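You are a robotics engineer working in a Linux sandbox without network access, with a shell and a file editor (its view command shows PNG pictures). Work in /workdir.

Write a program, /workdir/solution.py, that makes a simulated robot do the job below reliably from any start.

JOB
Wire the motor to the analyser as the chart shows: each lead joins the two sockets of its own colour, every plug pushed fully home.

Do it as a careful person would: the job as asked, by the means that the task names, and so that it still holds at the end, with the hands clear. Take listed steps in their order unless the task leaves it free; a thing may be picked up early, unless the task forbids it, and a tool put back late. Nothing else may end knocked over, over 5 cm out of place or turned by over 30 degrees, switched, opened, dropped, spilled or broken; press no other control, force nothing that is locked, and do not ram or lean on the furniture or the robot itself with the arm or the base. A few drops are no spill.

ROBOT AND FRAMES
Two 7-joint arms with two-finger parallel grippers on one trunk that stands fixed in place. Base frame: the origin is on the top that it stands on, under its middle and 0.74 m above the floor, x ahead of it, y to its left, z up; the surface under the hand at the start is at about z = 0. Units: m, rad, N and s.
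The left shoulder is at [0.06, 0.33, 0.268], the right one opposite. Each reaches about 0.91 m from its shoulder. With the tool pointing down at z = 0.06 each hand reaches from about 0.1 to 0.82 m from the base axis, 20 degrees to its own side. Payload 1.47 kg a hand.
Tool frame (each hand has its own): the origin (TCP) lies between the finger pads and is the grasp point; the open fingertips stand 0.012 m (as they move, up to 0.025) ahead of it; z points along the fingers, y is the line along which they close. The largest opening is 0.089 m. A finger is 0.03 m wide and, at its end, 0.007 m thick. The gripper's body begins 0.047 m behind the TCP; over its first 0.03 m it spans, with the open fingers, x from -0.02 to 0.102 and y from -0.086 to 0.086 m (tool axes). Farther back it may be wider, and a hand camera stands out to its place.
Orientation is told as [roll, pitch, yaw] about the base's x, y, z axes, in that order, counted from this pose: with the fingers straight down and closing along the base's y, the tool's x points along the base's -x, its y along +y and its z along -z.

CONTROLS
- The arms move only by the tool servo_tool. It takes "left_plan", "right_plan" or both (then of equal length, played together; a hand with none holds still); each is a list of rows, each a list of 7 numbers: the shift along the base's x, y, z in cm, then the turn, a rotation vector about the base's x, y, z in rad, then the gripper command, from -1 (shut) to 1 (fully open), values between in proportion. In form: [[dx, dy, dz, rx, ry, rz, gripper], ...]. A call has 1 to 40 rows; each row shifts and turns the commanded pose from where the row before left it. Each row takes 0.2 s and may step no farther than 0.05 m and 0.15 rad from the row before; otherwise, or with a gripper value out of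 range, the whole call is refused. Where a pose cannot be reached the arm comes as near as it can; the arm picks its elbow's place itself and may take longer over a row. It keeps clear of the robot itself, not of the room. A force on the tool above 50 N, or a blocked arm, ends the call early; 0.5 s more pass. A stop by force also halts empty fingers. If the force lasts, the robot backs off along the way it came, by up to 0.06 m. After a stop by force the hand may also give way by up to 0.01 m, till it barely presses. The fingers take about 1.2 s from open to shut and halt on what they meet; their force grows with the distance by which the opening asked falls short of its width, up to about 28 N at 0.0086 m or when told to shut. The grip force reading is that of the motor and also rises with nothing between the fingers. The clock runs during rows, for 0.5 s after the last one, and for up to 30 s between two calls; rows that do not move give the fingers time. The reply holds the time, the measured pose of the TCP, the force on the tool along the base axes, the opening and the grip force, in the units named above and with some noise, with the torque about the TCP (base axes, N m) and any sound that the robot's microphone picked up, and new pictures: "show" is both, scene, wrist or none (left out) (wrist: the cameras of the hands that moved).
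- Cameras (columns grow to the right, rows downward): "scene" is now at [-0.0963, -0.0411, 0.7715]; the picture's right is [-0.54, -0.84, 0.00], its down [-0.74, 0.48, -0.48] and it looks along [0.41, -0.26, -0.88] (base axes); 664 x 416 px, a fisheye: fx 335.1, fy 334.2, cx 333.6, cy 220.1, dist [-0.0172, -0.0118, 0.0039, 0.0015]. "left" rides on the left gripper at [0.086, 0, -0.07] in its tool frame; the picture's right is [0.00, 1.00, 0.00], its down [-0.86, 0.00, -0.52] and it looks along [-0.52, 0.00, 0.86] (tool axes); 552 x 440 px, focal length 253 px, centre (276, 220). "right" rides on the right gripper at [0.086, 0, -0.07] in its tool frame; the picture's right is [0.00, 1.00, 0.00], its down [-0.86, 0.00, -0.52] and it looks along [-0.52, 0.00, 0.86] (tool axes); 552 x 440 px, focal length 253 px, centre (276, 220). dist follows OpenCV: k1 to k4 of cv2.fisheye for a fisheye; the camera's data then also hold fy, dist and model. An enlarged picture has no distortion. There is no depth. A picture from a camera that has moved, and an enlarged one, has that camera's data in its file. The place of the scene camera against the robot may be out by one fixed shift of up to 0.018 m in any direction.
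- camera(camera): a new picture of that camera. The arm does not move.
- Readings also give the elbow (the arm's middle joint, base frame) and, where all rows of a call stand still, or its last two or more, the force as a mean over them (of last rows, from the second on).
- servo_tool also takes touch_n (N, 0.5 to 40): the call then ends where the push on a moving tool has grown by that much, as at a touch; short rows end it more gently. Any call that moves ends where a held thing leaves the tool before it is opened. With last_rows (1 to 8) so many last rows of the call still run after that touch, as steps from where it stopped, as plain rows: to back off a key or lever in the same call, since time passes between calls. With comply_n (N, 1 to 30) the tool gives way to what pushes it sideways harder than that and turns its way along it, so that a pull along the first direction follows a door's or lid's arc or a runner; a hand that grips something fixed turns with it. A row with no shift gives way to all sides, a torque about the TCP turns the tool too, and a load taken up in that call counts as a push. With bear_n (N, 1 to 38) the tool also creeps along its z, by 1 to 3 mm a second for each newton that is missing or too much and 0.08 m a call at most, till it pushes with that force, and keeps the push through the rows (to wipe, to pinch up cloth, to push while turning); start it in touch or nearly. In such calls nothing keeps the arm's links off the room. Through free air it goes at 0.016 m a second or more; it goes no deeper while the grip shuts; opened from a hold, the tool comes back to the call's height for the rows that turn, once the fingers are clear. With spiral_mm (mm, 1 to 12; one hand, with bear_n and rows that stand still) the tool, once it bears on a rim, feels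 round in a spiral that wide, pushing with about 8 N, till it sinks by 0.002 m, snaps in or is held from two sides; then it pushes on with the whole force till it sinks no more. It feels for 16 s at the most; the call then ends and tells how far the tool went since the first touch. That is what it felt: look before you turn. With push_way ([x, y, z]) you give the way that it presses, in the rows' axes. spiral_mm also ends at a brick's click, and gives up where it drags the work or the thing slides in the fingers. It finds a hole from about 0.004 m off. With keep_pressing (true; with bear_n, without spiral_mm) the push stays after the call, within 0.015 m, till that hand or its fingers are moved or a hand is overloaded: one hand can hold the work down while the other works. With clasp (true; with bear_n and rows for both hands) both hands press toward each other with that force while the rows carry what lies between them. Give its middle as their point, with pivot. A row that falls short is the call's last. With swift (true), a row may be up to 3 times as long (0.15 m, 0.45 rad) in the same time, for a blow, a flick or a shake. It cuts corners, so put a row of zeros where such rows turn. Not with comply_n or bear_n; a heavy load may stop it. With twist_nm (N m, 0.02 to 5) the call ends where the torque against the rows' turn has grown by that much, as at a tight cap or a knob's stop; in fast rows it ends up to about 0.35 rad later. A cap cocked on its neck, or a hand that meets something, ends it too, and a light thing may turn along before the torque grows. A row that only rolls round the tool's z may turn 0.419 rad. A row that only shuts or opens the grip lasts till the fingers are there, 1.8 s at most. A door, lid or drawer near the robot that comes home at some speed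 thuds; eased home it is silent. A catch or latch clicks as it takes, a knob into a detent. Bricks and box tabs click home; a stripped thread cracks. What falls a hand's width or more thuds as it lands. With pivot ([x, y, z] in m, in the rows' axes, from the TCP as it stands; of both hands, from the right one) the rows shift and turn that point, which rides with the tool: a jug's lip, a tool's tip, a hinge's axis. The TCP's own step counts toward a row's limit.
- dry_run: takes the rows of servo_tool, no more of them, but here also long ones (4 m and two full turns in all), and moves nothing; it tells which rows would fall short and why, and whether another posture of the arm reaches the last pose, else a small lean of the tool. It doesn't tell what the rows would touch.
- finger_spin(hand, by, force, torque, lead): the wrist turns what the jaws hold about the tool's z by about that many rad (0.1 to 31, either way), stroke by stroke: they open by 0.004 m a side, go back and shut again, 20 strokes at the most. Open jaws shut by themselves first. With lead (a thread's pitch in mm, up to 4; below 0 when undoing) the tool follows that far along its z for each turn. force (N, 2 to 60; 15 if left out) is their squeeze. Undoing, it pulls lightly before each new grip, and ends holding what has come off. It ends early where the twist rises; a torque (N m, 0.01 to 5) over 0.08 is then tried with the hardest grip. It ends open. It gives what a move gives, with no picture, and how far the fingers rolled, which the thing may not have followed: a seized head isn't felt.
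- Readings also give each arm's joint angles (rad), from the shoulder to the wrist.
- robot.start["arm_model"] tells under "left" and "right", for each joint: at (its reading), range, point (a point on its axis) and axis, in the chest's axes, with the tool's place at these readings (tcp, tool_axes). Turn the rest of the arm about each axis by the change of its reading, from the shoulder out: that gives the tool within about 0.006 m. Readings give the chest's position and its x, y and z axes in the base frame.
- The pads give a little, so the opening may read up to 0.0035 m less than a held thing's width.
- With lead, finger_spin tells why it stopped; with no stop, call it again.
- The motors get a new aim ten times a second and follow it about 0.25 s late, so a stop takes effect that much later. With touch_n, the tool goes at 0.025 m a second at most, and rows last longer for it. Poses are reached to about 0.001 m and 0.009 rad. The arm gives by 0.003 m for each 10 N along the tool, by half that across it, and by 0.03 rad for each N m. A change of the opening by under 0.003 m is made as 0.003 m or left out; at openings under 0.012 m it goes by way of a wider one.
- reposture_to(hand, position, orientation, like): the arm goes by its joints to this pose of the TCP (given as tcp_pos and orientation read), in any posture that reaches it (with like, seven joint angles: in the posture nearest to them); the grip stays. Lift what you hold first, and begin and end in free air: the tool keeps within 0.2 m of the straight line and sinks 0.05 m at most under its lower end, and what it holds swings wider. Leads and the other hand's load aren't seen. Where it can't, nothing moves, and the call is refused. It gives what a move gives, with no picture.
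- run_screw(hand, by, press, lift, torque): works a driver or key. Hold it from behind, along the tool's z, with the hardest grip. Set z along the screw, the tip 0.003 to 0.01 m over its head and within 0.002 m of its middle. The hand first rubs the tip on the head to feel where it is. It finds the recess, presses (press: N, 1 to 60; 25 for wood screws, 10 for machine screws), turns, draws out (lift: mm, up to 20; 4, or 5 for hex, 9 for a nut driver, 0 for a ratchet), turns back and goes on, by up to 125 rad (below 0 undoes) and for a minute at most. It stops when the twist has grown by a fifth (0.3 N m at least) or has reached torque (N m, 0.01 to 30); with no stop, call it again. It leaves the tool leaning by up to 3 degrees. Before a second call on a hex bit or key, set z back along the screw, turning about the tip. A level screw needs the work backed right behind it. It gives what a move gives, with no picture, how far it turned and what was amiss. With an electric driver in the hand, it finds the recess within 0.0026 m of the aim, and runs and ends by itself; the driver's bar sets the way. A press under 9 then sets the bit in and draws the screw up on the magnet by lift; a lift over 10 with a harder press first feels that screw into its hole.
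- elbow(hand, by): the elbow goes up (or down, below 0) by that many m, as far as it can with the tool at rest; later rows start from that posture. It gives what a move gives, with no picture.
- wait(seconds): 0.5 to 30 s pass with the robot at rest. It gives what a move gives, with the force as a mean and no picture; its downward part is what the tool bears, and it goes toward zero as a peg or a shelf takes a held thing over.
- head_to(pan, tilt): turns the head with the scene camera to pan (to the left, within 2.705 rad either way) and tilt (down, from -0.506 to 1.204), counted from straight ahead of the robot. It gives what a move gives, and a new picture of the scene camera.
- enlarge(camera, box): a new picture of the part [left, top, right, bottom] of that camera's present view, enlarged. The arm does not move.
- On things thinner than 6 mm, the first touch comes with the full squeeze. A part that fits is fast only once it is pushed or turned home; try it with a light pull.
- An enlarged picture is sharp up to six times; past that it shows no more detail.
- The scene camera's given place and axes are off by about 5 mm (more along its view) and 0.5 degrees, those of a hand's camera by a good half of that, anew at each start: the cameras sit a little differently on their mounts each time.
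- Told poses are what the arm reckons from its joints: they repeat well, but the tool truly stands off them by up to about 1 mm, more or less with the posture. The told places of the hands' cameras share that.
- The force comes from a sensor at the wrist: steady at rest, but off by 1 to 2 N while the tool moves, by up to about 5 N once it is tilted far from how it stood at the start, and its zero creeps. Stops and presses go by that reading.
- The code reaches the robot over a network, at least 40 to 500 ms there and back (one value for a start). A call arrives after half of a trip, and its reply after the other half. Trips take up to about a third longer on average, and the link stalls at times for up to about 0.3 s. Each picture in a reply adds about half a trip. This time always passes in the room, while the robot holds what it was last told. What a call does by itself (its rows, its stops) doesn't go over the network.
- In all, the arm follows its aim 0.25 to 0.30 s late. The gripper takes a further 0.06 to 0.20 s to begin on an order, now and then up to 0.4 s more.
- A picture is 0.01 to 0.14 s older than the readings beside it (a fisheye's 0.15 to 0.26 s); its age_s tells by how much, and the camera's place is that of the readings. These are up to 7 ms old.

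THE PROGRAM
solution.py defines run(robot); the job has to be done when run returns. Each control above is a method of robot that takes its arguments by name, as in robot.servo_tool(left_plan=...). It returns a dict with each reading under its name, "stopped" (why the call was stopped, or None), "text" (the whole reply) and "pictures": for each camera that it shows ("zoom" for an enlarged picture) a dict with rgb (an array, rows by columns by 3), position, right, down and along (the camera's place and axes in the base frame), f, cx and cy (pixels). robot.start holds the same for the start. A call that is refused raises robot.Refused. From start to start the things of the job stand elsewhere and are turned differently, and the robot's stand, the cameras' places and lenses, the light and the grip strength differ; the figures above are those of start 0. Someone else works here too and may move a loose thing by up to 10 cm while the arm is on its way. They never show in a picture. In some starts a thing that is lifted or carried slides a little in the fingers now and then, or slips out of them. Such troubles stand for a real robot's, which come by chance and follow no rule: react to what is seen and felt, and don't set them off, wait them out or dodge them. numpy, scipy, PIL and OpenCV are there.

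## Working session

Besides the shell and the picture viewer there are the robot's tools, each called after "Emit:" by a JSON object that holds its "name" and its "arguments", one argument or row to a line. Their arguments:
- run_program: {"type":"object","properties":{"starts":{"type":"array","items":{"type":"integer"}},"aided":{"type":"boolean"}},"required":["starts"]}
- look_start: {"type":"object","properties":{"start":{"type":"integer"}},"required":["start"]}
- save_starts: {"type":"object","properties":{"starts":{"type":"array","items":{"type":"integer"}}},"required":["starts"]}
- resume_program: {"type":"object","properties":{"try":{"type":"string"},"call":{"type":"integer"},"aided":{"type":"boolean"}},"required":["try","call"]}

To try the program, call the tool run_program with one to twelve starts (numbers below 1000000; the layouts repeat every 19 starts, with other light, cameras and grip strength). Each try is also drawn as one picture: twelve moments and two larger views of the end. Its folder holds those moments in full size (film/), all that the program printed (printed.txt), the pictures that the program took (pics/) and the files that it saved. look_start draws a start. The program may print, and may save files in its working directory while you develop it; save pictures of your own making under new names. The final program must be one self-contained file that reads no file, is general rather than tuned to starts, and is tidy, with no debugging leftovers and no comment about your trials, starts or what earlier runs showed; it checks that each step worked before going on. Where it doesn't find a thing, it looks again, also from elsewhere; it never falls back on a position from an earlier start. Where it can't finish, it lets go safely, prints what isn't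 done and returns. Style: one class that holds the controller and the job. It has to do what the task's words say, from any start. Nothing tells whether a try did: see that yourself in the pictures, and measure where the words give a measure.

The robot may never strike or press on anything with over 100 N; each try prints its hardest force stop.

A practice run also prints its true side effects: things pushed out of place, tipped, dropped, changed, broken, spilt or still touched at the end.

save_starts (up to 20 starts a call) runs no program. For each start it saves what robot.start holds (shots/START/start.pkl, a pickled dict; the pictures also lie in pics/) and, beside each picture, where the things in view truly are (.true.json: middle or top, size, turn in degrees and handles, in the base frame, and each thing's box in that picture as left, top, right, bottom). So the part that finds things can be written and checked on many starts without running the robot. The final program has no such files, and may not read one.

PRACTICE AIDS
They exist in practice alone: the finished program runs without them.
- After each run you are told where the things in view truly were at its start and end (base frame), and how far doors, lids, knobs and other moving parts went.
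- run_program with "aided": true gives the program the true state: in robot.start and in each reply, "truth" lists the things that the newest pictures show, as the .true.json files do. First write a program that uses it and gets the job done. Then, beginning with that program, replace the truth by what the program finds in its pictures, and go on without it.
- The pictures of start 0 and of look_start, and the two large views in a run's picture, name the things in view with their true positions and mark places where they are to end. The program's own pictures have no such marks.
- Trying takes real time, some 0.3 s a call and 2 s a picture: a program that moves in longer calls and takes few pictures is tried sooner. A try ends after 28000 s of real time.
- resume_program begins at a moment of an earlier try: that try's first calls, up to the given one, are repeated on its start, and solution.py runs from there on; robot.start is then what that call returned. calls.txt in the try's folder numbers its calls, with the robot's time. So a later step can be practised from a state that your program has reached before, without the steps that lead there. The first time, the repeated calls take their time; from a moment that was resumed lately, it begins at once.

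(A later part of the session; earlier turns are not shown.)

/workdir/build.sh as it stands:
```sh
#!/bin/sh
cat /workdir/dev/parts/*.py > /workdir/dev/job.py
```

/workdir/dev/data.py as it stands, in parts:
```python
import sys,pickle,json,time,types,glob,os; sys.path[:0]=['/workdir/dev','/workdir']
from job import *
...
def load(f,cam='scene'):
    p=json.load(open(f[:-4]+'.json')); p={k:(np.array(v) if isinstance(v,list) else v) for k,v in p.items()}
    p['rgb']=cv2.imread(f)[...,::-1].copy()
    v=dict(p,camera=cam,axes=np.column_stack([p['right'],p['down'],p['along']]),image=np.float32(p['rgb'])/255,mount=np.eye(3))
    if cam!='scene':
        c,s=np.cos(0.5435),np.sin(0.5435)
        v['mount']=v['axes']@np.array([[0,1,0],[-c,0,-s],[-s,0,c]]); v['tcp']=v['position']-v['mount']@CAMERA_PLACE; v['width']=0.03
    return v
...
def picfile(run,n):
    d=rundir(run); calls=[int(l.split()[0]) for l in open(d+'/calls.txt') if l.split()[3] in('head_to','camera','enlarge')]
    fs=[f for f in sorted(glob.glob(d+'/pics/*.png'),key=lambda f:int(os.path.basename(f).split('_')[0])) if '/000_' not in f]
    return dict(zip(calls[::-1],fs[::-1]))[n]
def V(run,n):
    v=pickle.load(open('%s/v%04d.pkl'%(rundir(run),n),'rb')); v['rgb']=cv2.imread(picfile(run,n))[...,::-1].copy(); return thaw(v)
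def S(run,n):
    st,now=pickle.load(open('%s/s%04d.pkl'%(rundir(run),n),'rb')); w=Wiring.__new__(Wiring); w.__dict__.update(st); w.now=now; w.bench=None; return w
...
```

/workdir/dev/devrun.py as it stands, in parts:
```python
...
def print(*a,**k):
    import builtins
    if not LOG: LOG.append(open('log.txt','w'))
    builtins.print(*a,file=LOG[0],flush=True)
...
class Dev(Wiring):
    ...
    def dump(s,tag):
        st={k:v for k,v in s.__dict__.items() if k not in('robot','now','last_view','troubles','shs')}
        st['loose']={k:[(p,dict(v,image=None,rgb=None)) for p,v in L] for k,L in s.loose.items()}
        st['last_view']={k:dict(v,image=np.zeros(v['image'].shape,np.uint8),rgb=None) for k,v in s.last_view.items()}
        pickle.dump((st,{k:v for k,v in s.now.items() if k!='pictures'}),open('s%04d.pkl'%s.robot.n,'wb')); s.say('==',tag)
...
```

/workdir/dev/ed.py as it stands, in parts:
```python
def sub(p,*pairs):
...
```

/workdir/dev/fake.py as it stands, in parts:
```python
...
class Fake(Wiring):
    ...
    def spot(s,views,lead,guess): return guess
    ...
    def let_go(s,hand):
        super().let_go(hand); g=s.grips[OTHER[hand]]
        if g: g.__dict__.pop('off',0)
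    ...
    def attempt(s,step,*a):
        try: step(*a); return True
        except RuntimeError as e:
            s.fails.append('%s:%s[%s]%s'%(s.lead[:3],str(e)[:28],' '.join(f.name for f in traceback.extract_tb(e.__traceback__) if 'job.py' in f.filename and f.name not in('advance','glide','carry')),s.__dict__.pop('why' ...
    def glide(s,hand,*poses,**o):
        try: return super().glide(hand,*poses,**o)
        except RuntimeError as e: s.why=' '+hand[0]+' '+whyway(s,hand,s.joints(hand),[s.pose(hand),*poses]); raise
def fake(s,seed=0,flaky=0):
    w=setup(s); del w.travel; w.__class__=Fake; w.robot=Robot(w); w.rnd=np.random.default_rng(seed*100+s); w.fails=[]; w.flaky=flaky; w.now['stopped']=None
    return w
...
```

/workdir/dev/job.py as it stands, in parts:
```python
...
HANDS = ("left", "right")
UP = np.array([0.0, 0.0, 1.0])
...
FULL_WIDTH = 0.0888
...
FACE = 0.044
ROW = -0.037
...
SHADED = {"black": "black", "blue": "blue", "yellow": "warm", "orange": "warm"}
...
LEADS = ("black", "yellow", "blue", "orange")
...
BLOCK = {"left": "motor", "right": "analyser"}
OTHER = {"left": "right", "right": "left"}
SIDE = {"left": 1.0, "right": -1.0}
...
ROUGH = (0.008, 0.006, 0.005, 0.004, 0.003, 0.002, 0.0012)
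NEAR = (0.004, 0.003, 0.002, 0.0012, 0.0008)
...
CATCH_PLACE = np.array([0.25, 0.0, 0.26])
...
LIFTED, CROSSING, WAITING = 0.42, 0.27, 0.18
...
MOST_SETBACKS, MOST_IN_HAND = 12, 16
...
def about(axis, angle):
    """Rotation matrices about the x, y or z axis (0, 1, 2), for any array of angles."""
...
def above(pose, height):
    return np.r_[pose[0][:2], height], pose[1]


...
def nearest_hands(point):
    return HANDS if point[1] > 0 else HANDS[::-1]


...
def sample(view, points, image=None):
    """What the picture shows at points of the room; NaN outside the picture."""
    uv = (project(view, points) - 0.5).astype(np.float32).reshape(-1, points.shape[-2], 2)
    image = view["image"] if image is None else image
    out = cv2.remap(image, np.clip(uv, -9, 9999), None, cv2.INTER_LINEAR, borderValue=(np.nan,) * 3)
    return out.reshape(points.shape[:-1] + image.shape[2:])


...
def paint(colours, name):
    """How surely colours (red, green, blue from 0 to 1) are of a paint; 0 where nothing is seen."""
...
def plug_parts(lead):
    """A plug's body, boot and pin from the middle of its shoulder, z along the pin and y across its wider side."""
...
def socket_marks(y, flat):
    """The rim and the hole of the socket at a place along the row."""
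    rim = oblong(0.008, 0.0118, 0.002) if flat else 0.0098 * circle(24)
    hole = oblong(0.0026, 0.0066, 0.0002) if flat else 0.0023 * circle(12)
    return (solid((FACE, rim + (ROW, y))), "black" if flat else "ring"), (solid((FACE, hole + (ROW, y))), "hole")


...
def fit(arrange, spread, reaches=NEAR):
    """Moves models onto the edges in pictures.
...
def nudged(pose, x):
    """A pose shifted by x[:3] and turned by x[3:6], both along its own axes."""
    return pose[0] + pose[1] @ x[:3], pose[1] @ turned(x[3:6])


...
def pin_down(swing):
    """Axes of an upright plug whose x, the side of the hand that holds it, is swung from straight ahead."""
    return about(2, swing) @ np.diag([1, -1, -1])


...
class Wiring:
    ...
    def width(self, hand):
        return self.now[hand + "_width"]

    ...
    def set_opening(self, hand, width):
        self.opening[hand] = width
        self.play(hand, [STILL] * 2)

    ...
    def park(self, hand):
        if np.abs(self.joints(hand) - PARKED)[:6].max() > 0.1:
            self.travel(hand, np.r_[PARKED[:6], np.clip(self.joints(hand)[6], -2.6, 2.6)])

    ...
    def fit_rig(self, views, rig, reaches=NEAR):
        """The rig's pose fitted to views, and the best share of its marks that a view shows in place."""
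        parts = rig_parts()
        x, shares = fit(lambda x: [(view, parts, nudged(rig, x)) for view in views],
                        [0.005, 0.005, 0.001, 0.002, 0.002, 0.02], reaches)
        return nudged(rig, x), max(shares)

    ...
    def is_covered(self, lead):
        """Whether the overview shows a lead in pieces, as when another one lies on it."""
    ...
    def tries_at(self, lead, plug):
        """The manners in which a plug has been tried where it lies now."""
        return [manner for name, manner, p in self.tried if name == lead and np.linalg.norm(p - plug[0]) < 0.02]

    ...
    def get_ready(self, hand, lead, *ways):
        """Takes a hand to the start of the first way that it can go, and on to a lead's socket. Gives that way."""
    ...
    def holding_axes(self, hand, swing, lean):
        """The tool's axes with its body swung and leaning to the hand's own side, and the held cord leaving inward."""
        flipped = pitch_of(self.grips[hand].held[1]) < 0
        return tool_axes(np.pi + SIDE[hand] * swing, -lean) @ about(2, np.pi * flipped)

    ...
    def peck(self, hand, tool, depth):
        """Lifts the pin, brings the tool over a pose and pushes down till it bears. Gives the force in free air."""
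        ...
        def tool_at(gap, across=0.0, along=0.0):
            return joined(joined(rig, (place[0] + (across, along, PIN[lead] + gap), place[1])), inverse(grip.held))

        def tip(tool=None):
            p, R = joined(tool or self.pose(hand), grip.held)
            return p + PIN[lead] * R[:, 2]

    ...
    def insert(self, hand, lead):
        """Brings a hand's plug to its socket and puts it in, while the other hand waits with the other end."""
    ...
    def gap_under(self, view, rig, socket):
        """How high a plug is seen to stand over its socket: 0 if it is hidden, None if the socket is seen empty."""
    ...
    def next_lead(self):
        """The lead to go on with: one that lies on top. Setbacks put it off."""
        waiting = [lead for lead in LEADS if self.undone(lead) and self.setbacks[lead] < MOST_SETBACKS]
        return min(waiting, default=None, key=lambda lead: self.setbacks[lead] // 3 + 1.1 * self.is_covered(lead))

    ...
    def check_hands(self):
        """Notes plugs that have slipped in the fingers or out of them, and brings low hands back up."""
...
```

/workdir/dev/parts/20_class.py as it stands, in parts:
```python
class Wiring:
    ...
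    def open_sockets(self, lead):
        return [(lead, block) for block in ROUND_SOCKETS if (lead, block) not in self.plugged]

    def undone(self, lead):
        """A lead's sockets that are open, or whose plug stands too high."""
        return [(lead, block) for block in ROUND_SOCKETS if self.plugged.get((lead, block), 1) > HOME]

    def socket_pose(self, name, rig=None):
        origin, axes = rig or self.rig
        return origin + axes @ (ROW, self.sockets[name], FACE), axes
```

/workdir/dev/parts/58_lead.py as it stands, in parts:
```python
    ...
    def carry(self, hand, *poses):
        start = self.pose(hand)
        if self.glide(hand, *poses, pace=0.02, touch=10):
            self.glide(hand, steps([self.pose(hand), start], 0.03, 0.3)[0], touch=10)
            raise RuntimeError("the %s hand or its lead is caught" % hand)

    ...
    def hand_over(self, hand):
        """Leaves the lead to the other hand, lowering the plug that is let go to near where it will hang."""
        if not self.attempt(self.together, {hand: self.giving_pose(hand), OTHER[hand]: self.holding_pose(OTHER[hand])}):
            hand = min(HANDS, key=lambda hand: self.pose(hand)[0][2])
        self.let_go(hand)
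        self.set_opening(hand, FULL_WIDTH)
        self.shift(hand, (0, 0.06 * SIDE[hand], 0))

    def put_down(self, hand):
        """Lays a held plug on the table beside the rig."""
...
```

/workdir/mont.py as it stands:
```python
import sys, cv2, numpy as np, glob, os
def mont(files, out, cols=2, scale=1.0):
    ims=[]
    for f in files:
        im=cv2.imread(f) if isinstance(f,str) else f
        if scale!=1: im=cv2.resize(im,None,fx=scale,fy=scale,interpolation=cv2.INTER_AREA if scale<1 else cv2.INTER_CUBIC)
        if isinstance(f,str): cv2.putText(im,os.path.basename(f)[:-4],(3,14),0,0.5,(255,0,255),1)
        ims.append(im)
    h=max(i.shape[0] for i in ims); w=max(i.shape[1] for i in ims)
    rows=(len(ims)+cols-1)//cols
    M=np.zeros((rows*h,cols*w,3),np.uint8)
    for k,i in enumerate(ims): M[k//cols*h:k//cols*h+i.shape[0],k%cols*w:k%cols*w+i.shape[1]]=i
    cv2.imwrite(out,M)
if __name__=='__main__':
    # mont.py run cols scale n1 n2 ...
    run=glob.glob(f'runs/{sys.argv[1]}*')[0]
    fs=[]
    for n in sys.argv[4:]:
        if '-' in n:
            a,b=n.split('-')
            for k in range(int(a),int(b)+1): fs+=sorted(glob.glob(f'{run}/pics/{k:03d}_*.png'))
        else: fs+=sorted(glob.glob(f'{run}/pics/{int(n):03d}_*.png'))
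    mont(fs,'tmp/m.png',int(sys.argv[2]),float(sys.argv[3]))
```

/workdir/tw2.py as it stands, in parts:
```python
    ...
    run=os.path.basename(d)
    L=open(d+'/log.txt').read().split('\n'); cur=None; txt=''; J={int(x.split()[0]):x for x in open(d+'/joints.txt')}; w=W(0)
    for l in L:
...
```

View /workdir/tmp/m.png

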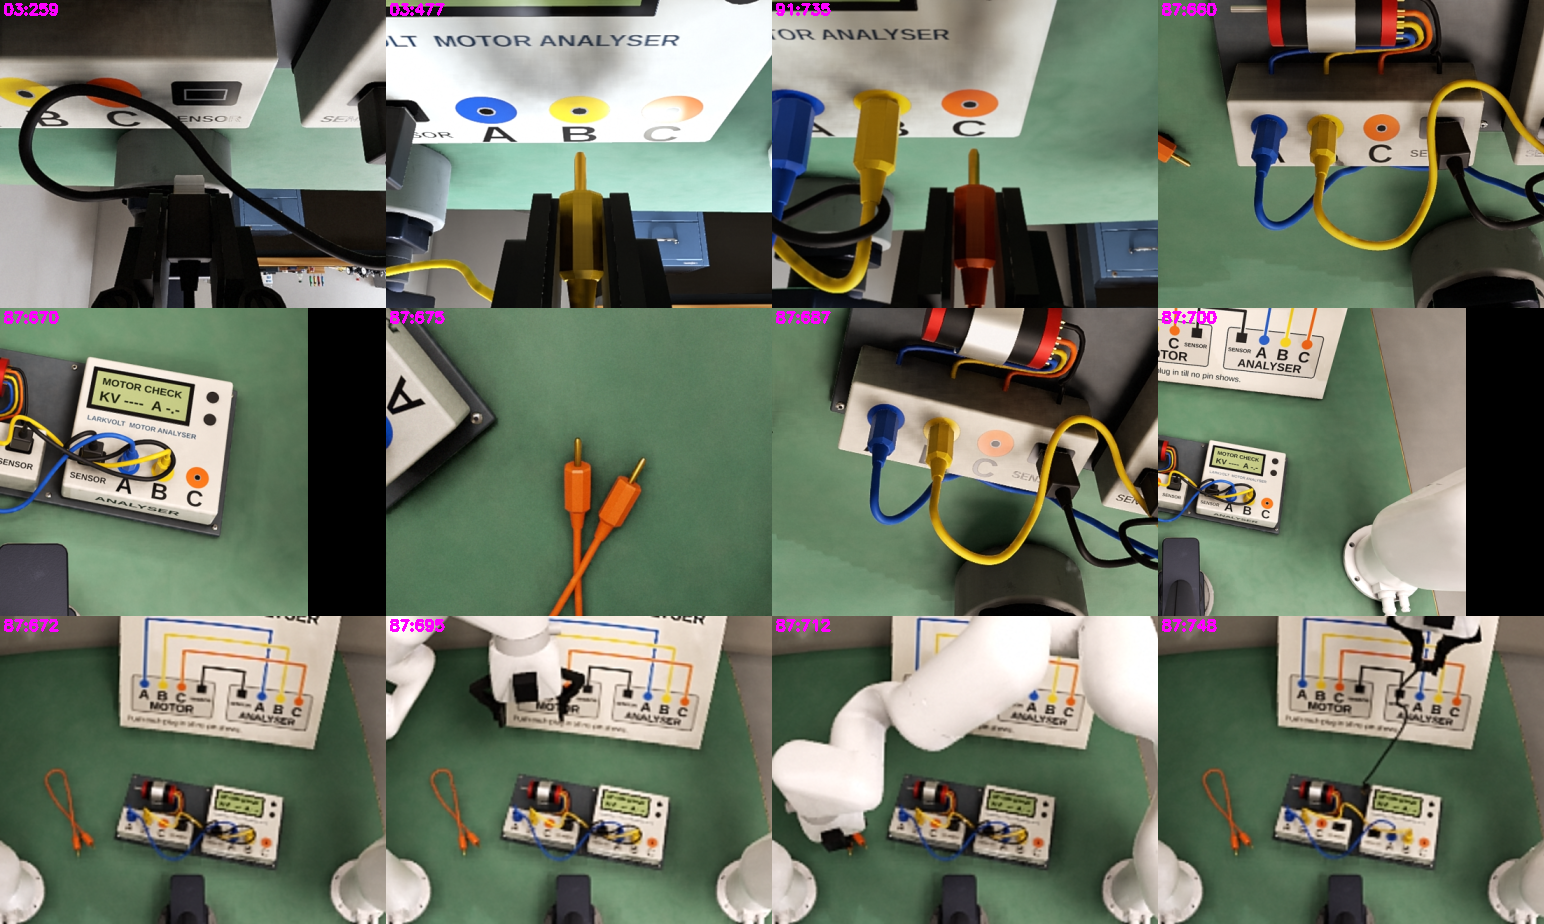

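```bash
cd /workdir; cat dev/parts/14_vision.py | sed -n 1,224p
```

```text
def ramp(value, start, end):
    return np.clip((value - start) / (end - start), 0, 1)


def paint(colours, name):
    """How surely colours (red, green, blue from 0 to 1) are of a paint; 0 where nothing is seen."""
    flat = np.nan_to_num(colours, nan=1.0).astype(np.float32).reshape(-1, 1, 3)
    hue, saturation, value = cv2.cvtColor(flat, cv2.COLOR_RGB2HSV).reshape(-1, 3).T.reshape((3,) + colours.shape[:-1])

    def hued(name):
        a, b, c, d = HUES[name]
        return ramp((hue - a) % 360, 0, b - a) * ramp((hue - a) % 360, d - a, c - a)

    green = hued("green") * ramp(saturation, 0.08, 0.2) * ramp(saturation * value, 0.02, 0.05)
    vivid = ramp(saturation, 0.3, 0.5) * ramp(saturation * value, 0.1, 0.2)
    if name == "green":
        return green
    if name == "black":
        return ramp(value, 0.5, 0.33) * (1 - green) * (1 - vivid)
    if name == "silver":
        return ramp(value, 0.08, 0.2) * (1 - green) * (1 - vivid)
    if name == "white":
        return ramp(value, 0.4, 0.6) * ramp(saturation, 0.3, 0.18)
    if name == "vivid":
        return vivid * (1 - green)
    if name == "gold":
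        return hued(name) * ramp(saturation, 0.1, 0.3)
    return hued(name) * vivid


def levelled(rgb):
    """A picture's colours as if it were exposed for the green table."""
    image = np.float32(rgb) / 255
    coarse = image[::6, ::6]
    table = coarse[paint(coarse, "green") > 0.8][:, 1]
    return image * float(np.clip(0.45 / np.median(table), 0.5, 1.6)) if len(table) > 100 else image


def circle(corners):
    angles = (np.arange(corners) + 0.5) * 2 * np.pi / corners
    return np.column_stack([np.cos(angles), np.sin(angles)])


def oblong(half_x, half_y, rounding):
    return np.sign(circle(12)) * (half_x - rounding, half_y - rounding) + rounding * circle(12)


def solid(*sections):
    """The corners of a convex part from its cross-sections, each a z and an outline."""
    return np.array([(x, y, z) for z, outline in sections for x, y in outline])


def plug_parts(lead):
    """A plug's body, boot and pin from the middle of its shoulder, z along the pin and y across its wider side."""
    boot = solid((-0.0342, 0.00285 * circle(12)), (-0.024, 0.0043 * circle(12))), lead
    if lead == "black":
        body, end, tongue = oblong(0.006, 0.0085, 0.0012), oblong(0.0051, 0.0076, 0.0006), oblong(0.00225, 0.006, 0.0003)
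        return [(solid((-0.024, end), (-0.023, body), (-0.001, body), (0, end)), lead), boot,
                (solid((0, tongue), (0.0075, tongue), (0.009, tongue * (0.6, 0.9))), "silver")]
    body, pin = 0.00704 * circle(8), 0.0018 * circle(12)
    return [(solid((-0.0242, 0.74 * body), (-0.022, body), (-0.0012, body), (0, 0.9 * body)), lead), boot,
            (solid((0, pin), (0.0118, pin), (0.0137, 0.68 * pin)), "gold")]


def telling_parts(lead):
    """Two sets of parts that show where a held plug is. A black plug's rear face gleams and is left out."""
    (body, _), (boot, _), pin = plug_parts(lead)
    if lead != "black":
        return [(body, SHADED[lead]), (boot, SHADED[lead]), pin], [pin]
    front = np.maximum(body, (-1, -1, -0.014)), lead
    return [front, pin], [front]


def socket_marks(y, flat):
    """The rim and the hole of the socket at a place along the row."""
    rim = oblong(0.008, 0.0118, 0.002) if flat else 0.0098 * circle(24)
    hole = oblong(0.0026, 0.0066, 0.0002) if flat else 0.0023 * circle(12)
    return (solid((FACE, rim + (ROW, y))), "black" if flat else "ring"), (solid((FACE, hole + (ROW, y))), "hole")


def rig_parts():
    """The marks on the rig's white faces: sockets, keys and display."""
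    sockets = [socket_marks(y, False)[0] for places in ROUND_SOCKETS.values() for y in places]
    sockets += [socket_marks(y, True)[0] for y in FLAT_SOCKETS.values()]
    marks = [0.005 * circle(16) + (x, -0.128) for x in (0.0195, 0.0415)] + [oblong(0.0205, 0.046, 0.0001) + (0.031, -0.066)]
    return sockets + [(solid((FACE, mark)), "black") for mark in marks]


def outline(view, parts, pose):
    """Points on a thing's outline in a view: their places on the thing, outward normals and parts' numbers."""
    p, R = pose
    pixel = np.linalg.norm(p - view["position"]) / view["f"]
    hulls = []
    for corners, _ in parts:
        uv = project(view, corners @ R.T + p).clip(-1e4, 1e4).astype(np.float32)
        order = cv2.convexHull(uv, returnPoints=False)[:, 0]
        way = np.roll(uv[order], -1, 0) - uv[order]
        hulls.append((corners[order], uv[order], np.linalg.norm(way, axis=1), unit(way)[:, ::-1] * (1, -1)))
    found = []
    for k, (corners, uv, length, normal) in enumerate(hulls):
        ends = np.cumsum(length)
        at = np.arange(0.5, ends[-1], max(0.001 / pixel, 1.5))
        side = np.searchsorted(ends, at)
        back = ((ends[side] - at) / np.maximum(length[side], 1e-9))[:, None]
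        after = (side + 1) % len(uv)
        spots = uv[after] + back * (uv[side] - uv[after])
        clear = np.ones(len(at), bool)
        for _, other, _, outward in hulls[:k] + hulls[k + 1:]:
            clear &= (spots @ outward.T - (other * outward).sum(1)).max(1) > 0.0004 / pixel
        points = corners[after] + back * (corners[side] - corners[after])
        found.append((points[clear], normal[side][clear], np.full(clear.sum(), k)))
    return [np.concatenate(column) for column in zip(*found)]


def is_edge(inner, outer, name):
    """How well the colours on both sides fit the edge of a paint. A socket's ring may be pale with glare."""
    if name == "ring":
        tint = np.linalg.norm(unit(inner + 0.05) - unit(outer + 0.05), axis=-1)
        return ramp(tint, 0.03, 0.09) * (1 - paint(outer, "vivid"))
    darker = ramp(outer.sum(-1) / (inner.sum(-1) + 0.03), 1.2, 1.8)
    if name == "hole":
        return darker
    differs = 1 - (0.6 if name in ("gold", "silver") else 0.95) * paint(outer, name)
    return paint(inner, name) * np.maximum(differs, darker * (name == "black"))


def edges(view, parts, pose, reach):
    """Looks across a thing's outline for its true edge. Gives points, normals, the edge's pixels and its strength."""
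    points, normals, part = outline(view, parts, pose)
    placed = points @ pose[1].T + pose[0]
    uv = project(view, placed)
    seen = ((uv > 3) & (uv < np.array(view["image"].shape[1::-1]) - 3)).all(1)
    points, normals, part, uv = points[seen], normals[seen], part[seen], uv[seen]
    if not seen.any():
        return points, normals, uv, np.zeros(0), 1.0
    pixel = np.linalg.norm(placed[seen] - view["position"], axis=1).mean() / view["f"]
    step = max(reach / pixel / 10, 0.5)
    span, half = max(int(reach / pixel / step), 3), int(np.clip(np.ceil(1.5 / step), 2, 3))
    across = np.arange(-span - half, span + half + 1) * step
    grid = (uv[:, None, None] - 0.5 + across[:, None, None] * normals[:, None, None]
            + max(step, 0.7) * np.array([[-1], [0], [1]]) * (normals[:, ::-1] * (1, -1))[:, None, None])
    profile = cv2.remap(view["image"], grid.astype(np.float32).reshape(len(uv), -1, 2), None, cv2.INTER_LINEAR,
                        borderMode=cv2.BORDER_REPLICATE).reshape(len(uv), -1, 3, 3).mean(2)
    window = np.lib.stride_tricks.sliding_window_view(profile, half, axis=1).mean(-1)
    inner, outer = window[:, :-half - 1], window[:, half + 1:]
    change = np.linalg.norm(inner - outer, axis=-1) / np.clip((inner + outer).mean(-1) + 0.2, 0, 1)
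    gate = np.zeros_like(change)
    for name in {name for _, name in parts}:
        mine = np.isin(part, [k for k, (_, other) in enumerate(parts) if other == name])
        if mine.any():
            gate[mine] = is_edge(inner[mine], outer[mine], name)
    near = cv2.dilate(gate, np.ones((1, 3)))
    peak = change >= cv2.dilate(change, np.ones((1, 3)))
    strength = near * peak * ramp(change, 0.02, 0.2)
    rows = np.arange(len(uv))
    best = (strength * np.exp(-0.5 * np.linspace(-1, 1, 2 * span + 1) ** 2))[:, 1:-1].argmax(1) + 1
    before, top, after = (change[rows, best + k] for k in (-1, 0, 1))
    offset = best - span + np.clip(0.5 * (before - after) / np.minimum(before - 2 * top + after, -1e-6), -0.5, 0.5)
    return points, normals, uv + step * offset[:, None] * normals, strength[rows, best], pixel


def fit(arrange, spread, reaches=NEAR):
    """Moves models onto the edges in pictures.

    arrange(x) lists (view, parts, pose) for the parameters x, which are near zero within `spread`.
    Gives x and, for each entry of the list, the share of its outline that was found in place.
    """
    spread = np.asarray(spread, float)
    x = np.zeros(len(spread))
    for reach in reaches:
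        matches = [edges(*entry, reach) for entry in arrange(x)]

        def misses(x):
            return np.concatenate([
                ((project(view, points @ R.T + p) - found) * normals).sum(1) * pixel
                for (view, _, (p, R)), (points, normals, found, _, pixel) in zip(arrange(x), matches)])

        miss = misses(x)
        slope = np.column_stack([(misses(x + 1e-3 * nudge) - miss) / 1e-3 for nudge in np.diag(spread)])
        strength = np.concatenate([m[3] for m in matches])
        noise = np.concatenate([np.full(len(m[3]), 0.00015 + 0.3 * m[4]) for m in matches])
        change = np.zeros(len(x))
        scale = np.maximum(0.25 * reach, noise)
        for _ in range(8):
            weight = 0.15 * strength / (scale * noise) / (1 + ((miss + slope @ change) / scale) ** 2)
            change = -np.linalg.solve(slope.T * weight @ slope + np.eye(len(x)), slope.T @ (weight * miss) + x / spread)
        x = x + change * spread
    good = strength * np.exp(-0.5 * ((miss + slope @ change) / (1.3 * noise)) ** 2)
    shares = np.split(good, np.cumsum([len(m[3]) for m in matches])[:-1])
    return x, [share.sum() / max(len(share), 40) for share in shares]


def nudged(pose, x):
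    """A pose shifted by x[:3] and turned by x[3:6], both along its own axes."""
    return pose[0] + pose[1] @ x[:3], pose[1] @ turned(x[3:6])


def stencil(res, *patches):
    """A pattern from patches (x from, x to, y from, y to, value); later ones cover earlier ones."""
    reach = np.abs(np.array(patches)[:, :4]).reshape(-1, 2, 2).max((0, 2))
    x, y = np.meshgrid(*(np.arange(-n, n + 1) * res for n in np.ceil(reach / res)), indexing="ij")
    pattern = np.zeros(x.shape, np.float32)
    for x0, x1, y0, y1, value in patches:
        pattern[(x >= x0) & (x <= x1) & (y >= y0) & (y <= y1)] = value
    return np.where(pattern > 0, pattern / pattern[pattern > 0].sum(), pattern / -pattern[pattern < 0].sum())


def level_grid(middle, half, res):
    x, y = np.meshgrid(*(np.arange(-h, h, res) for h in half), indexing="ij")
    return np.stack([x, y, 0 * x], -1) + middle


def search(plan, pattern, yaws):
    """For each cell of a plan, the best score of a pattern turned about its middle, and the yaw of that."""
    size = int(np.hypot(*pattern.shape)) // 2 * 2 + 1
    scores = []
    for yaw in yaws:
        warp = cv2.getRotationMatrix2D((np.array(pattern.shape[::-1]) - 1) / 2, np.degrees(yaw), 1)
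        warp[:, 2] += (size - np.array(pattern.shape[::-1])) / 2
        kernel = cv2.warpAffine(pattern, warp, (size, size))
        scores.append(cv2.filter2D(plan.astype(np.float32), -1, kernel, borderType=cv2.BORDER_CONSTANT))
    return np.max(scores, 0), np.asarray(yaws)[np.argmax(scores, 0)]
```

```bash
cd /workdir; cat > insp.py <<'E'
import sys,re; sys.path.insert(0,'/workdir/dev')
from data import *
from multiprocessing import Pool
def one(d):
    out=[]; run=os.path.basename(d)
    N=[int(x.split()[0]) for x in open(d+'/calls.txt') if x.split()[3]=='enlarge']; ins=set()
    for l in open(d+'/log.txt'):
        a=l.split()
        if len(a)<3: continue
        if a[2]=='IN': ins.add(eval(l[l.index('('):l.index(')')+1]))
        if a[2]=='GAPS':
            m=int(a[0][1:]); n=max(k for k in N if k<=m); w=S(run,max(s for s in (int(f[-8:-4]) for f in glob.glob(d+'/s*.pkl')) if s<=m)); v=V(run,n)
            rig,share=w.fit_rig([v],w.rig,ROUGH[2:])
            for lead in LEADS:
                s=(lead,BLOCK[a[3]]); out.append((run,n,s,s in ins,rig,w.sockets[s]))
    return out
R=sum(Pool(8).map(one,sorted(glob.glob('runs/058*'))),[]); pickle.dump(R,open('tmp/insp.pkl','wb')); print(len(R))
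E
nproc; time python3 insp.py
```

```text
2
428
real	0m2.655s
user	0m4.767s
sys	0m0.294s
```

```bash
cd /workdir; cat > insp2.py <<'E'
import sys,re; sys.path.insert(0,'/workdir/dev')
from data import *
R=pickle.load(open('tmp/insp.pkl','rb')); out={}; last=None
for run,n,s,isin,rig,y in R:
    if last!=(run,n): v=V(run,n); last=(run,n)
    p=rig[0]+rig[1]@(ROW,y,FACE); lead=s[0]
    pts=p+np.array([(0,a,z) for a in np.linspace(-0.004,0.004,5) for z in np.linspace(0.012,0.024,7)])@rig[1].T
    col=sample(v,pts); b=col.max(-1,keepdims=True)
    c=paint(col,'black').mean() if lead=='black' else paint(col/(b+0.07),SHADED[lead]).mean()
    hole = socket_marks(y, lead == "black")[1]
    _, (share,) = fit(lambda x: [(v, [hole], nudged(rig, np.r_[x, 0, 0, 0]))], [0.001] * 3, NEAR[2:])
    out.setdefault((lead,isin),[]).append((round(float(c),2),round(float(share),2),run[9:],n))
for k,L in sorted(out.items()):
    L.sort(reverse=not k[1]); print(k,len(L),L[:4],'hole',np.percentile([l[1] for l in L],[0,10,50,90,100]).round(2))
E
python3 insp2.py
```

```text
('black', False) 16 [(0.15, 0.71, '89', 447), (0.14, 0.9, '86', 456), (0.05, 0.9, '86', 232), (0.04, 0.7, '91', 404)] hole [0.   0.32 0.76 0.9  0.92]
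('black', True) 91 [(0.5, 0.23, '87', 1228), (0.57, 0.35, '87', 1032), (0.57, 0.37, '87', 966), (0.98, 0.35, '92', 292)] hole [0.02 0.07 0.34 0.42 0.48]
('blue', False) 42 [(0.0, 0.33, '92', 296), (0.0, 0.32, '92', 553), (0.0, 0.32, '92', 292), (0.0, 0.31, '92', 549)] hole [0.   0.03 0.24 0.31 0.33]
('blue', True) 65 [(1.0, 0.0, '103', 751), (1.0, 0.0, '103', 755), (1.0, 0.0, '103', 962), (1.0, 0.0, '103', 966)] hole [0. 0. 0. 0. 0.]
('orange', False) 79 [(0.18, 0.32, '92', 759), (0.16, 0.26, '87', 719), (0.12, 0.32, '92', 549), (0.11, 0.22, '107', 637)] hole [0.   0.   0.21 0.33 0.34]
('orange', True) 28 [(1.0, 0.0, '103', 962), (1.0, 0.0, '103', 966), (1.0, 0.0, '103', 1055), (1.0, 0.0, '103', 1059)] hole [0. 0. 0. 0. 0.]
('yellow', False) 16 [(0.09, 0.22, '107', 205), (0.07, 0.33, '107', 209), (0.06, 0.33, '92', 292), (0.04, 0.2, '81', 273)] hole [0.   0.   0.21 0.34 0.34]
('yellow', True) 91 [(1.0, 0.0, '103', 525), (1.0, 0.0, '103', 529), (1.0, 0.0, '103', 751), (1.0, 0.0, '103', 755)] hole [0.   0.   0.   0.   0.03]
```

```bash
cd /workdir; cat dev/ed.py; cat > e1.py <<'E'
import sys; sys.path.insert(0,'dev'); from ed import sub
sub('05_things',
 ('''# A plug counts as home while the gap under it measures no more than this.
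HOME = 0.0017
''','''# A plug counts as home while the gap under it measures no more than this.
HOME = {"black": 0.002, "blue": 0.0015, "yellow": 0.0015, "orange": 0.0015}
'''))
sub('00_head',
 ('''PARKED = np''','''SHOULDER_SWING = 1.65
PARKED = np'''))
sub('20_class',
 ('''        self.opening = {h''','''        for limits in self.limits.values():
            limits[1] = limits[1].clip(-SHOULDER_SWING, SHOULDER_SWING)
        self.opening = {h'''),
 ('> HOME]','> HOME[lead]]'))
sub('50_find',
 ('pose[1][2, 2] < -0.35','pose[1][2, 2] < -0.1'))
sub('16_plugs',
 ('''def rest_height(''','''def is_shown(view, lead, plug):
    """Whether a view has a lead's paint where the body of a plug would be."""
    spots = np.array([(0, y, -z) for y in np.linspace(-0.004, 0.004, 5) for z in np.linspace(0.012, 0.024, 7)])
    colours = sample(view, plug[0] + spots @ plug[1].T)
    if lead != "black":
        colours = colours / (colours.max(-1, keepdims=True) + 0.07)
    return paint(colours, SHADED[lead]).mean() > 0.3


def is_handy(plug, others):
    """Whether a lying lead is bent to the side from which the nearer hand brings it to the rig without a twist."""
    return all(np.cross(plug[1][:, 2], p - plug[0])[2] * SIDE[nearest_hands(plug[0])[0]] < 0 for p, _ in others)


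def rest_height('''))
sub('55_plan',
 ('''the least tried first, then those that are clear of other plugs."""''','''the least tried first, then those that are handy and clear of others."""'''),
 ('''            tries = self.tries_at(lead, plug)
''','''            tries = self.tries_at(lead, plug)
            rank = len(tries) - 0.9 * is_handy(plug, [pose for pose, _ in self.loose[lead] if pose is not plug])
'''),
 ('cost = len(tries) + 100','cost = rank + 100'))
sub('58_lead',
 ('width=self.width(hand), chances=chances)','width=self.width(hand), chances=chances, catches=0)'),
 ('''        hand = OTHER[holder]
        self.set_opening(hand, FULL_WIDTH)
''','''        hand = OTHER[holder]
        self.grips[holder].catches += 1
        self.set_opening(hand, FULL_WIDTH)
'''),
 ('for most in (0.5, 0.25, 0.1)','for most in (1, 0.5, 0.25, 0.1)'),
 (('    def put_down(','touch=6)\n'),'''    def put_down(self, lead):
        """Lays a held lead out on the table beside the rig."""
        if all(self.grips.values()):
            self.hand_over("left")
        hand = "left" if self.grips["left"] else "right"
        self.park(OTHER[hand])
        origin, axes = self.rig
        far, near = ((origin + axes @ (x, y * SIDE[hand], 0), self.holding_axes(hand, 1.2, 0)) for x, y in ((0.1, 0.3), (ROW, 0.21)))
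        if len(self.open_sockets(lead)) > 1:
            self.get_ready(hand, None, [above(far, LIFTED), above(near, 0.1)])
        self.carry(hand, above(near, WAITING))
        self.glide(hand, above(near, 0.04), pace=0.01, touch=6)
        self.let_go(hand)
'''))
sub('60_handle',
 ('''            if abs(face - FACE) > 0.0045:
''','''            if face > FACE + 0.0013:
                self.peck(hand, tool_at(0.002, 0.01), 0.004)
                face = min(face, tip()[2])
            if abs(face - FACE) > 0.0045:
'''),
 ('''        A pin that sticks at''','''        A face that feels high may be a cord, so it is felt at a second spot. A pin that sticks at'''),
 ('''mouth is rocked about its tip. Gives''','''mouth is
        rocked about its tip. Gives'''),
 (('    def gap_under(','    def inspect('),'''    def gap_under(self, view, rig, socket):
        """How high a plug is seen to stand over its socket: 0 if its foot is hidden, None if it is not there."""
        lead, (p, R) = socket[0], self.socket_pose(socket, rig)
        if not is_shown(view, lead, (p, R @ pin_down(0))):
            return None
        parts, found = [(corners, SHADED[lead]) for corners, _ in plug_parts(lead)[:2]], []
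        for gap in (0, 0.003, 0.006, 0.009):
            x, (share,) = fit(lambda x: [(view, parts, nudged((p + gap * UP, R @ pin_down(0)), x))],
                              [0.0003, 0.001, 0.003, 0.02, 0.005, 0.02 if lead == "black" else 0.3], NEAR[1:])
            found.append((share - 10 * gap, gap - x[2]))
        share, gap = max(found)
        return max(gap, 0.0) if share > 0.25 else 0.0

    def inspect('''),
 ('''        self.set_opening(hand, FULL_WIDTH)
        self.get_ready(hand, None''','''        self.park(OTHER[hand])
        self.set_opening(hand, FULL_WIDTH)
        self.get_ready(hand, None'''),
 ('''        self.plugged = {socket: gap for socket, gap in {**self.plugged, **gaps}.items() if gap is not None}
        for socket in gaps:
            self.setbacks[socket[0]] += socket in self.undone(socket[0])
''','''        before = {lead: len(self.undone(lead)) for lead in LEADS}
        self.plugged = {socket: gap for socket, gap in {**self.plugged, **gaps}.items() if gap is not None}
        for lead in LEADS:
            self.setbacks[lead] += len(self.undone(lead)) > before[lead]
'''))
sub('70_job',
 (('    def next_lead(','    def advance('),'''    def next_lead(self):
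        """The lead to go on with: the first in the list, or else the nearest that lies on top. Setbacks put it off."""
        waiting = [lead for lead in LEADS if self.undone(lead) and self.setbacks[lead] < MOST_SETBACKS]

        def rank(lead):
            apart = [np.linalg.norm(a[0] - b[0]) for a, _ in self.loose[lead] for b, _ in self.loose[waiting[0]]]
            return self.setbacks[lead] // 3 + 1.1 * self.is_covered(lead) + 0.05 * min(apart, default=0)

        return min(waiting, default=None, key=rank)

    def advance('''),
 ('''        elif len(holding) == 1 and not served:
''','''        elif len(holding) == 1 and not served and self.grips[holding[0]].catches >= 3:
            self.put_down(lead)
        elif len(holding) == 1 and not served:
'''),
 ('''        for hand in HANDS:
            if self.grips[hand]:
                self.attempt(self.put_down, hand)
                self.attempt(self.let_go, hand)
                self.attempt(self.withdraw, hand)
''','''        if any(self.grips.values()) and not self.attempt(self.put_down, lead):
            for hand in HANDS:
                self.attempt(self.let_go, hand)
        self.check_hands()
'''))
E
python3 e1.py; ./build.sh; git diff 2>/dev/null | head -1; sed -n '/def put_down/,$p' dev/parts/58_lead.py; cat fk.sh; cat dev/fake.py
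```

```text
def sub(p,*pairs):
    p='/workdir/dev/parts/'+p.replace('.py','')+'.py' if not p.startswith('dev') else '/workdir/'+p
    s=open(p).read()
    for a,b in pairs:
        if isinstance(a,tuple):
            i=s.index(a[0]); j=s.index(a[1],i) if a[1] else len(s); s=s[:i]+b+s[j:]
        else:
            assert s.count(a)==1,(p,a,s.count(a)); s=s.replace(a,b)
    open(p,'w').write(s)
    def put_down(self, lead):
        """Lays a held lead out on the table beside the rig."""
        if all(self.grips.values()):
            self.hand_over("left")
        hand = "left" if self.grips["left"] else "right"
        self.park(OTHER[hand])
        origin, axes = self.rig
        far, near = ((origin + axes @ (x, y * SIDE[hand], 0), self.holding_axes(hand, 1.2, 0)) for x, y in ((0.1, 0.3), (ROW, 0.21)))
        if len(self.open_sockets(lead)) > 1:
            self.get_ready(hand, None, [above(far, LIFTED), above(near, 0.1)])
        self.carry(hand, above(near, WAITING))
        self.glide(hand, above(near, 0.04), pace=0.01, touch=6)
        self.let_go(hand)
touch=6)
#!/bin/sh
(timeout 250 python3 dev/fake.py $1 $2 0 1 2 3 4 5 6 7 8 9 > tmp/f1.txt 2>&1 &  timeout 250 python3 dev/fake.py $1 $2 10 11 12 13 14 15 16 17 18 > tmp/f2.txt 2>&1; wait); cat tmp/f1.txt tmp/f2.txt | grep -v put_down
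"Kinematic stand-in for the robot, to test the planning offline."
import sys,traceback; sys.path.insert(0,'/workdir/dev')
from off import *
class Robot:
    Refused=KeyError
    def __init__(s,w): s.w=w; s.n=0; s.far=0; s.big=0
    def note(s):
        w=s.w
        if all(w.grips.values()):
            a,b=(joined(w.pose(h),w.grips[h].held) for h in HANDS); s.far=max(s.far,np.linalg.norm(a[0]-0.034*a[1][:,2]-b[0]+0.034*b[1][:,2]))
        for h,g in w.grips.items():
            if g and w.lead and (w.lead,BLOCK[OTHER[h]]) in w.plugged:
                a=joined(w.pose(h),g.held); s.far=max(s.far,np.linalg.norm(a[0]-0.034*a[1][:,2]-w.socket_pose((w.lead,BLOCK[OTHER[h]]))[0]-0.034*UP))
    def servo_tool(s,left_plan=None,right_plan=None,**o):
        w=s.w; s.n+=1
        for h,rows in zip(HANDS,(left_plan,right_plan)):
            for r in rows or []:
                p,R=w.pose(h); q=w.follow(h,w.joints(h),p+np.array(r[:3])/100,turned(r[3:6])@R); put(w,h,np.clip(q,*w.limits[h].T)); s.note()
                w.now[h+'_width']=max((r[6]+1)/2*FULL_WIDTH,0.017 if w.lead=='black' else 0.013)
        w.now['stopped']=None; w.now['text']=''; return w.now
    def reposture_to(s,hand,position,orientation,like):
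        s.big=max(s.big,np.abs(np.array(like)-s.w.joints(hand))[:6].max()); put(s.w,hand,like); s.n+=1; s.note(); s.w.now['stopped']=None; return s.w.now
    def wait(s,seconds): return s.w.now
RANGES=[]; FS=1
class Fake(Wiring):
    lead=None
    def zoom(s,*a): return None
    def spot(s,views,lead,guess): return guess
    def search_for(s,lead): pass
    def guesses(s,*a): return [(CATCH_PLACE,np.eye(3))]
    def measure(s,*a,**k):
        h=[h for h in HANDS if s.grips[h]][0]; tool=s.pose(h); g=s.grips[h]
        if not hasattr(g,'off'):
            r=s.rnd; g.off=r.normal(0,0.02,3)*(1,1,0.3)+UP*0.035*(r.random()<0.3); g.R=turned(r.normal(0,0.08 if r.random()<0.7 else 0.3,3)*(1,1,0))@pin_down(r.normal(0,2.0 if g.chances>0 else 0.3))@about(1,-0.38*(g.chances>0))
        Z=about(2,heading(tool[1][:,0]))
        return (free_end(tool,g.held)+Z@g.off,Z@g.R),[0.6,0.6,0.6]
    def turning_range(s,*a): r=super().turning_range(*a); RANGES.append(r); return r
    def close_in(s,hand,lead,plug,tool): return joined(inverse(s.pose(hand)),plug)
    def let_go(s,hand):
        super().let_go(hand); g=s.grips[OTHER[hand]]
        if g: g.__dict__.pop('off',0)
    def enter(s,hand,grip,socket,seat): s.glide(hand,joined(seat,inverse(grip.held)))
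    def push_home(s,hand,grip,*a):
        if s.rnd.random()<s.flaky: grip.chances=0; raise RuntimeError('FLAKE')
    def lay_forward(s,hand,lead):
        n=s.robot.n; super().lay_forward(hand,lead); s.laid=getattr(s,'laid',[])+[round((s.socket_pose((lead,BLOCK[hand]))[0]-s.pose(hand)[0])@s.rig[1][:,0]*100+1) if s.robot.n>n else 0]
    def advance(s,lead): s.lead=lead; super().advance(lead)
    def attempt(s,step,*a):
        try: step(*a); return True
        except RuntimeError as e:
            s.fails.append('%s:%s[%s]%s'%(s.lead[:3],str(e)[:28],' '.join(f.name for f in traceback.extract_tb(e.__traceback__) if 'job.py' in f.filename and f.name not in('advance','glide','carry')),s.__dict__.pop('why',''))); return False
    def glide(s,hand,*poses,**o):
        try: return super().glide(hand,*poses,**o)
        except RuntimeError as e: s.why=' '+hand[0]+' '+whyway(s,hand,s.joints(hand),[s.pose(hand),*poses]); raise
def fake(s,seed=0,flaky=0):
    w=setup(s); del w.travel; w.__class__=Fake; w.robot=Robot(w); w.rnd=np.random.default_rng(seed*100+s); w.fails=[]; w.flaky=flaky; w.now['stopped']=None
    return w
if __name__=='__main__':
    seed=int(sys.argv[1]); flaky=float(sys.argv[2])
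    for s in map(int,sys.argv[3:]):
        w=fake(s,seed,flaky); t=time.time()
        for lead in (LEADS[::-1] if seed%2 else LEADS):
            for k in range(3):
                if w.open_sockets(lead) and w.setbacks[lead]<6:
                    for h in HANDS: w.attempt(w.park,h)
                    job.MOST_SETBACKS=job.MOST_IN_HAND=6; w.wire(lead)
            w.loose[lead]=[]
        print(s,'in',len(w.plugged),'calls',w.robot.n,'far %.3f big %.1f'%(w.robot.far,w.robot.big),'%.0fs'%(time.time()-t),w.laid)
        for f in dict.fromkeys(w.fails):
            if 'FLAKE' not in f: print('    ',w.fails.count(f),f,flush=True)
```

```bash
cd /workdir; python3 - <<'E'
import sys; sys.path.insert(0,'dev'); from ed import sub
sub('58_lead',('        self.let_go(hand)\ntouch=6)\n','        self.let_go(hand)\n'),
 ('''        far, near = ((origin + axes @ (x, y * SIDE[hand], 0), self.holding_axes(hand, 1.2, 0)) for x, y in ((0.1, 0.3), (ROW, 0.21)))
''','''        R = self.holding_axes(hand, 1.2, 0)
        far, near = ((origin + axes @ (x, y * SIDE[hand], 0), R) for x, y in ((0.1, 0.28), (ROW, 0.21)))
'''),('[above(far, LIFTED), above(near, 0.1)])','[above(far, 0.5), above(near, WAITING), above(near, 0.04)])'))
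sub('dev/fake.py',("        Z=about(2,","        if not hasattr(g,'bad'): g.bad=s.rnd.random()<s.flaky\n        if g.bad: return (CATCH_PLACE,np.eye(3)),[0.1]*3\n        Z=about(2,"),
 ("    def advance(s,lead)","    def put_down(s,lead): super().put_down(lead); s.fails.append('PUT')\n    def advance(s,lead)"),
 ("w.setbacks[lead]<6","w.setbacks[lead]<12"),("job.MOST_SETBACKS=job.MOST_IN_HAND=6; ",""),("range(3):\n                if w.open","range(5):\n                if w.open"))
E
sed -i 's/ | grep -v put_down//' fk.sh; ./build.sh; ./fk.sh 2 0 | cut -c1-150; ./fk.sh 1 0.12 | cut -c1-150 | grep -v "not seen\|plug is not see"
```

```text
Traceback (most recent call last):
  File "/workdir/dev/fake.py", line 3, in <module>
    from off import *
  File "/workdir/dev/off.py", line 2, in <module>
    from data import *
  File "/workdir/dev/data.py", line 2, in <module>
    from job import *
  File "/workdir/dev/job.py", line 1769
    def inspect(    def inspect(self, hand):
                    ^^^
SyntaxError: invalid syntax
Traceback (most recent call last):
  File "/workdir/dev/fake.py", line 3, in <module>
    from off import *
  File "/workdir/dev/off.py", line 2, in <module>
    from data import *
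  File "/workdir/dev/data.py", line 2, in <module>
    from job import *
  File "/workdir/dev/job.py", line 1769
    def inspect(    def inspect(self, hand):
                    ^^^
SyntaxError: invalid syntax
Traceback (most recent call last):
  File "/workdir/dev/fake.py", line 3, in <module>
    from off import *
  File "/workdir/dev/off.py", line 2, in <module>
    from data import *
  File "/workdir/dev/data.py", line 2, in <module>
    from job import *
  File "/workdir/dev/job.py", line 1769
    def inspect(    def inspect(self, hand):
                    ^^^
SyntaxError: invalid syntax
Traceback (most recent call last):
  File "/workdir/dev/fake.py", line 3, in <module>
    from off import *
  File "/workdir/dev/off.py", line 2, in <module>
    from data import *
  File "/workdir/dev/data.py", line 2, in <module>
    from job import *
  File "/workdir/dev/job.py", line 1769
    def inspect(    def inspect(self, hand):
                    ^^^
SyntaxError: invalid syntax
```

```bash
cd /workdir; sed -i 's/    def inspect(    def inspect(/    def inspect(/' dev/parts/60_handle.py; sed -i 's/    def advance(    def advance(/    def advance(/' dev/parts/70_job.py; ./build.sh; ./fk.sh 2 0 | cut -c1-150; ./fk.sh 1 0.12 | cut -c1-150 | grep -v "not seen\|plug is not see"
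```

```text
0 in 8 calls 347 far 0.297 big 1.7 7s [10, 10, 10, 10]
1 in 8 calls 351 far 0.307 big 1.5 7s [10, 10, 10, 10]
2 in 8 calls 354 far 0.303 big 1.8 8s [10, 10, 10, 10]
3 in 8 calls 338 far 0.302 big 1.9 8s [10, 10, 10, 10]
4 in 8 calls 359 far 0.298 big 1.4 7s [10, 10, 10, 10]
5 in 8 calls 346 far 0.298 big 2.0 8s [10, 10, 10, 10]
6 in 8 calls 348 far 0.294 big 1.4 8s [10, 10, 10, 10]
7 in 8 calls 420 far 0.296 big 1.2 10s [7, 10, 10, 7]
     1 bla:the black plug is caught ask[catch]
8 in 8 calls 347 far 0.307 big 1.1 8s [4, 4, 10, 4]
9 in 8 calls 346 far 0.303 big 1.9 9s [10, 10, 10, 10]
10 in 8 calls 398 far 0.298 big 2.3 8s [10, 10, 10, 10]
     1 bla:the black plug is caught ask[catch]
11 in 8 calls 327 far 0.295 big 1.3 7s [7, 10, 10, 10]
12 in 8 calls 363 far 0.294 big 2.4 8s [10, 10, 10, 10]
13 in 8 calls 364 far 0.298 big 1.6 8s [10, 10, 10, 10]
14 in 8 calls 362 far 0.294 big 1.7 8s [10, 10, 10, 10]
15 in 8 calls 320 far 0.300 big 1.7 7s [10, 10, 10, 10]
16 in 8 calls 356 far 0.294 big 1.5 8s [10, 10, 10, 10]
17 in 8 calls 358 far 0.300 big 2.0 7s [10, 10, 10, 10]
18 in 8 calls 335 far 0.297 big 1.9 8s [10, 10, 10, 10]
0 in 8 calls 729 far 0.307 big 1.5 17s [10, 10, 10, 10]
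     3 PUT
     1 bla:the hands cannot move on wit[together]
1 in 8 calls 797 far 0.306 big 1.4 17s [10, 10, 10, 10, 10]
     2 PUT
2 in 8 calls 389 far 0.301 big 1.7 9s [10, 10, 10, 10]
3 in 6 calls 681 far 0.302 big 1.4 16s [10, 10, 10, 10]
     14 blu:the left hand has no posture[put_down get_ready]
     2 PUT
4 in 8 calls 473 far 0.295 big 1.2 11s [10, 10, 10, 10, 10]
5 in 8 calls 422 far 0.302 big 2.0 11s [10, 10, 10, 10]
6 in 8 calls 681 far 0.294 big 1.6 15s [10, 10, 10, 10, 10, 10]
     1 PUT
7 in 8 calls 436 far 0.299 big 1.2 12s [7, 10, 10, 7, 7]
8 in 8 calls 440 far 0.294 big 1.1 11s [4, 10, 4, 4]
9 in 8 calls 695 far 0.298 big 1.5 15s [10, 10, 10, 10, 10]
     1 PUT
10 in 8 calls 333 far 0.296 big 1.2 7s [10, 10, 10, 10]
11 in 8 calls 762 far 0.299 big 1.6 18s [10, 10, 10, 7]
     3 PUT
12 in 8 calls 692 far 0.302 big 1.9 17s [10, 10, 10, 10, 10]
     1 ora:the hands cannot move on wit[together]
     1 PUT
13 in 8 calls 698 far 0.294 big 1.6 18s [10, 10, 10, 10]
     3 PUT
14 in 6 calls 485 far 0.294 big 1.6 11s [10, 10, 10, 10]
     14 ora:the right hand has no postur[put_down get_ready]
15 in 8 calls 540 far 0.300 big 1.6 12s [10, 10, 10, 10, 10]
     1 PUT
16 in 8 calls 445 far 0.298 big 1.6 11s [10, 10, 10, 10]
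     1 PUT
17 in 8 calls 678 far 0.298 big 1.6 13s [10, 10, 10, 10, 10]
     2 PUT
18 in 8 calls 626 far 0.294 big 1.9 14s [10, 10, 10, 10, 10]
     2 PUT
```

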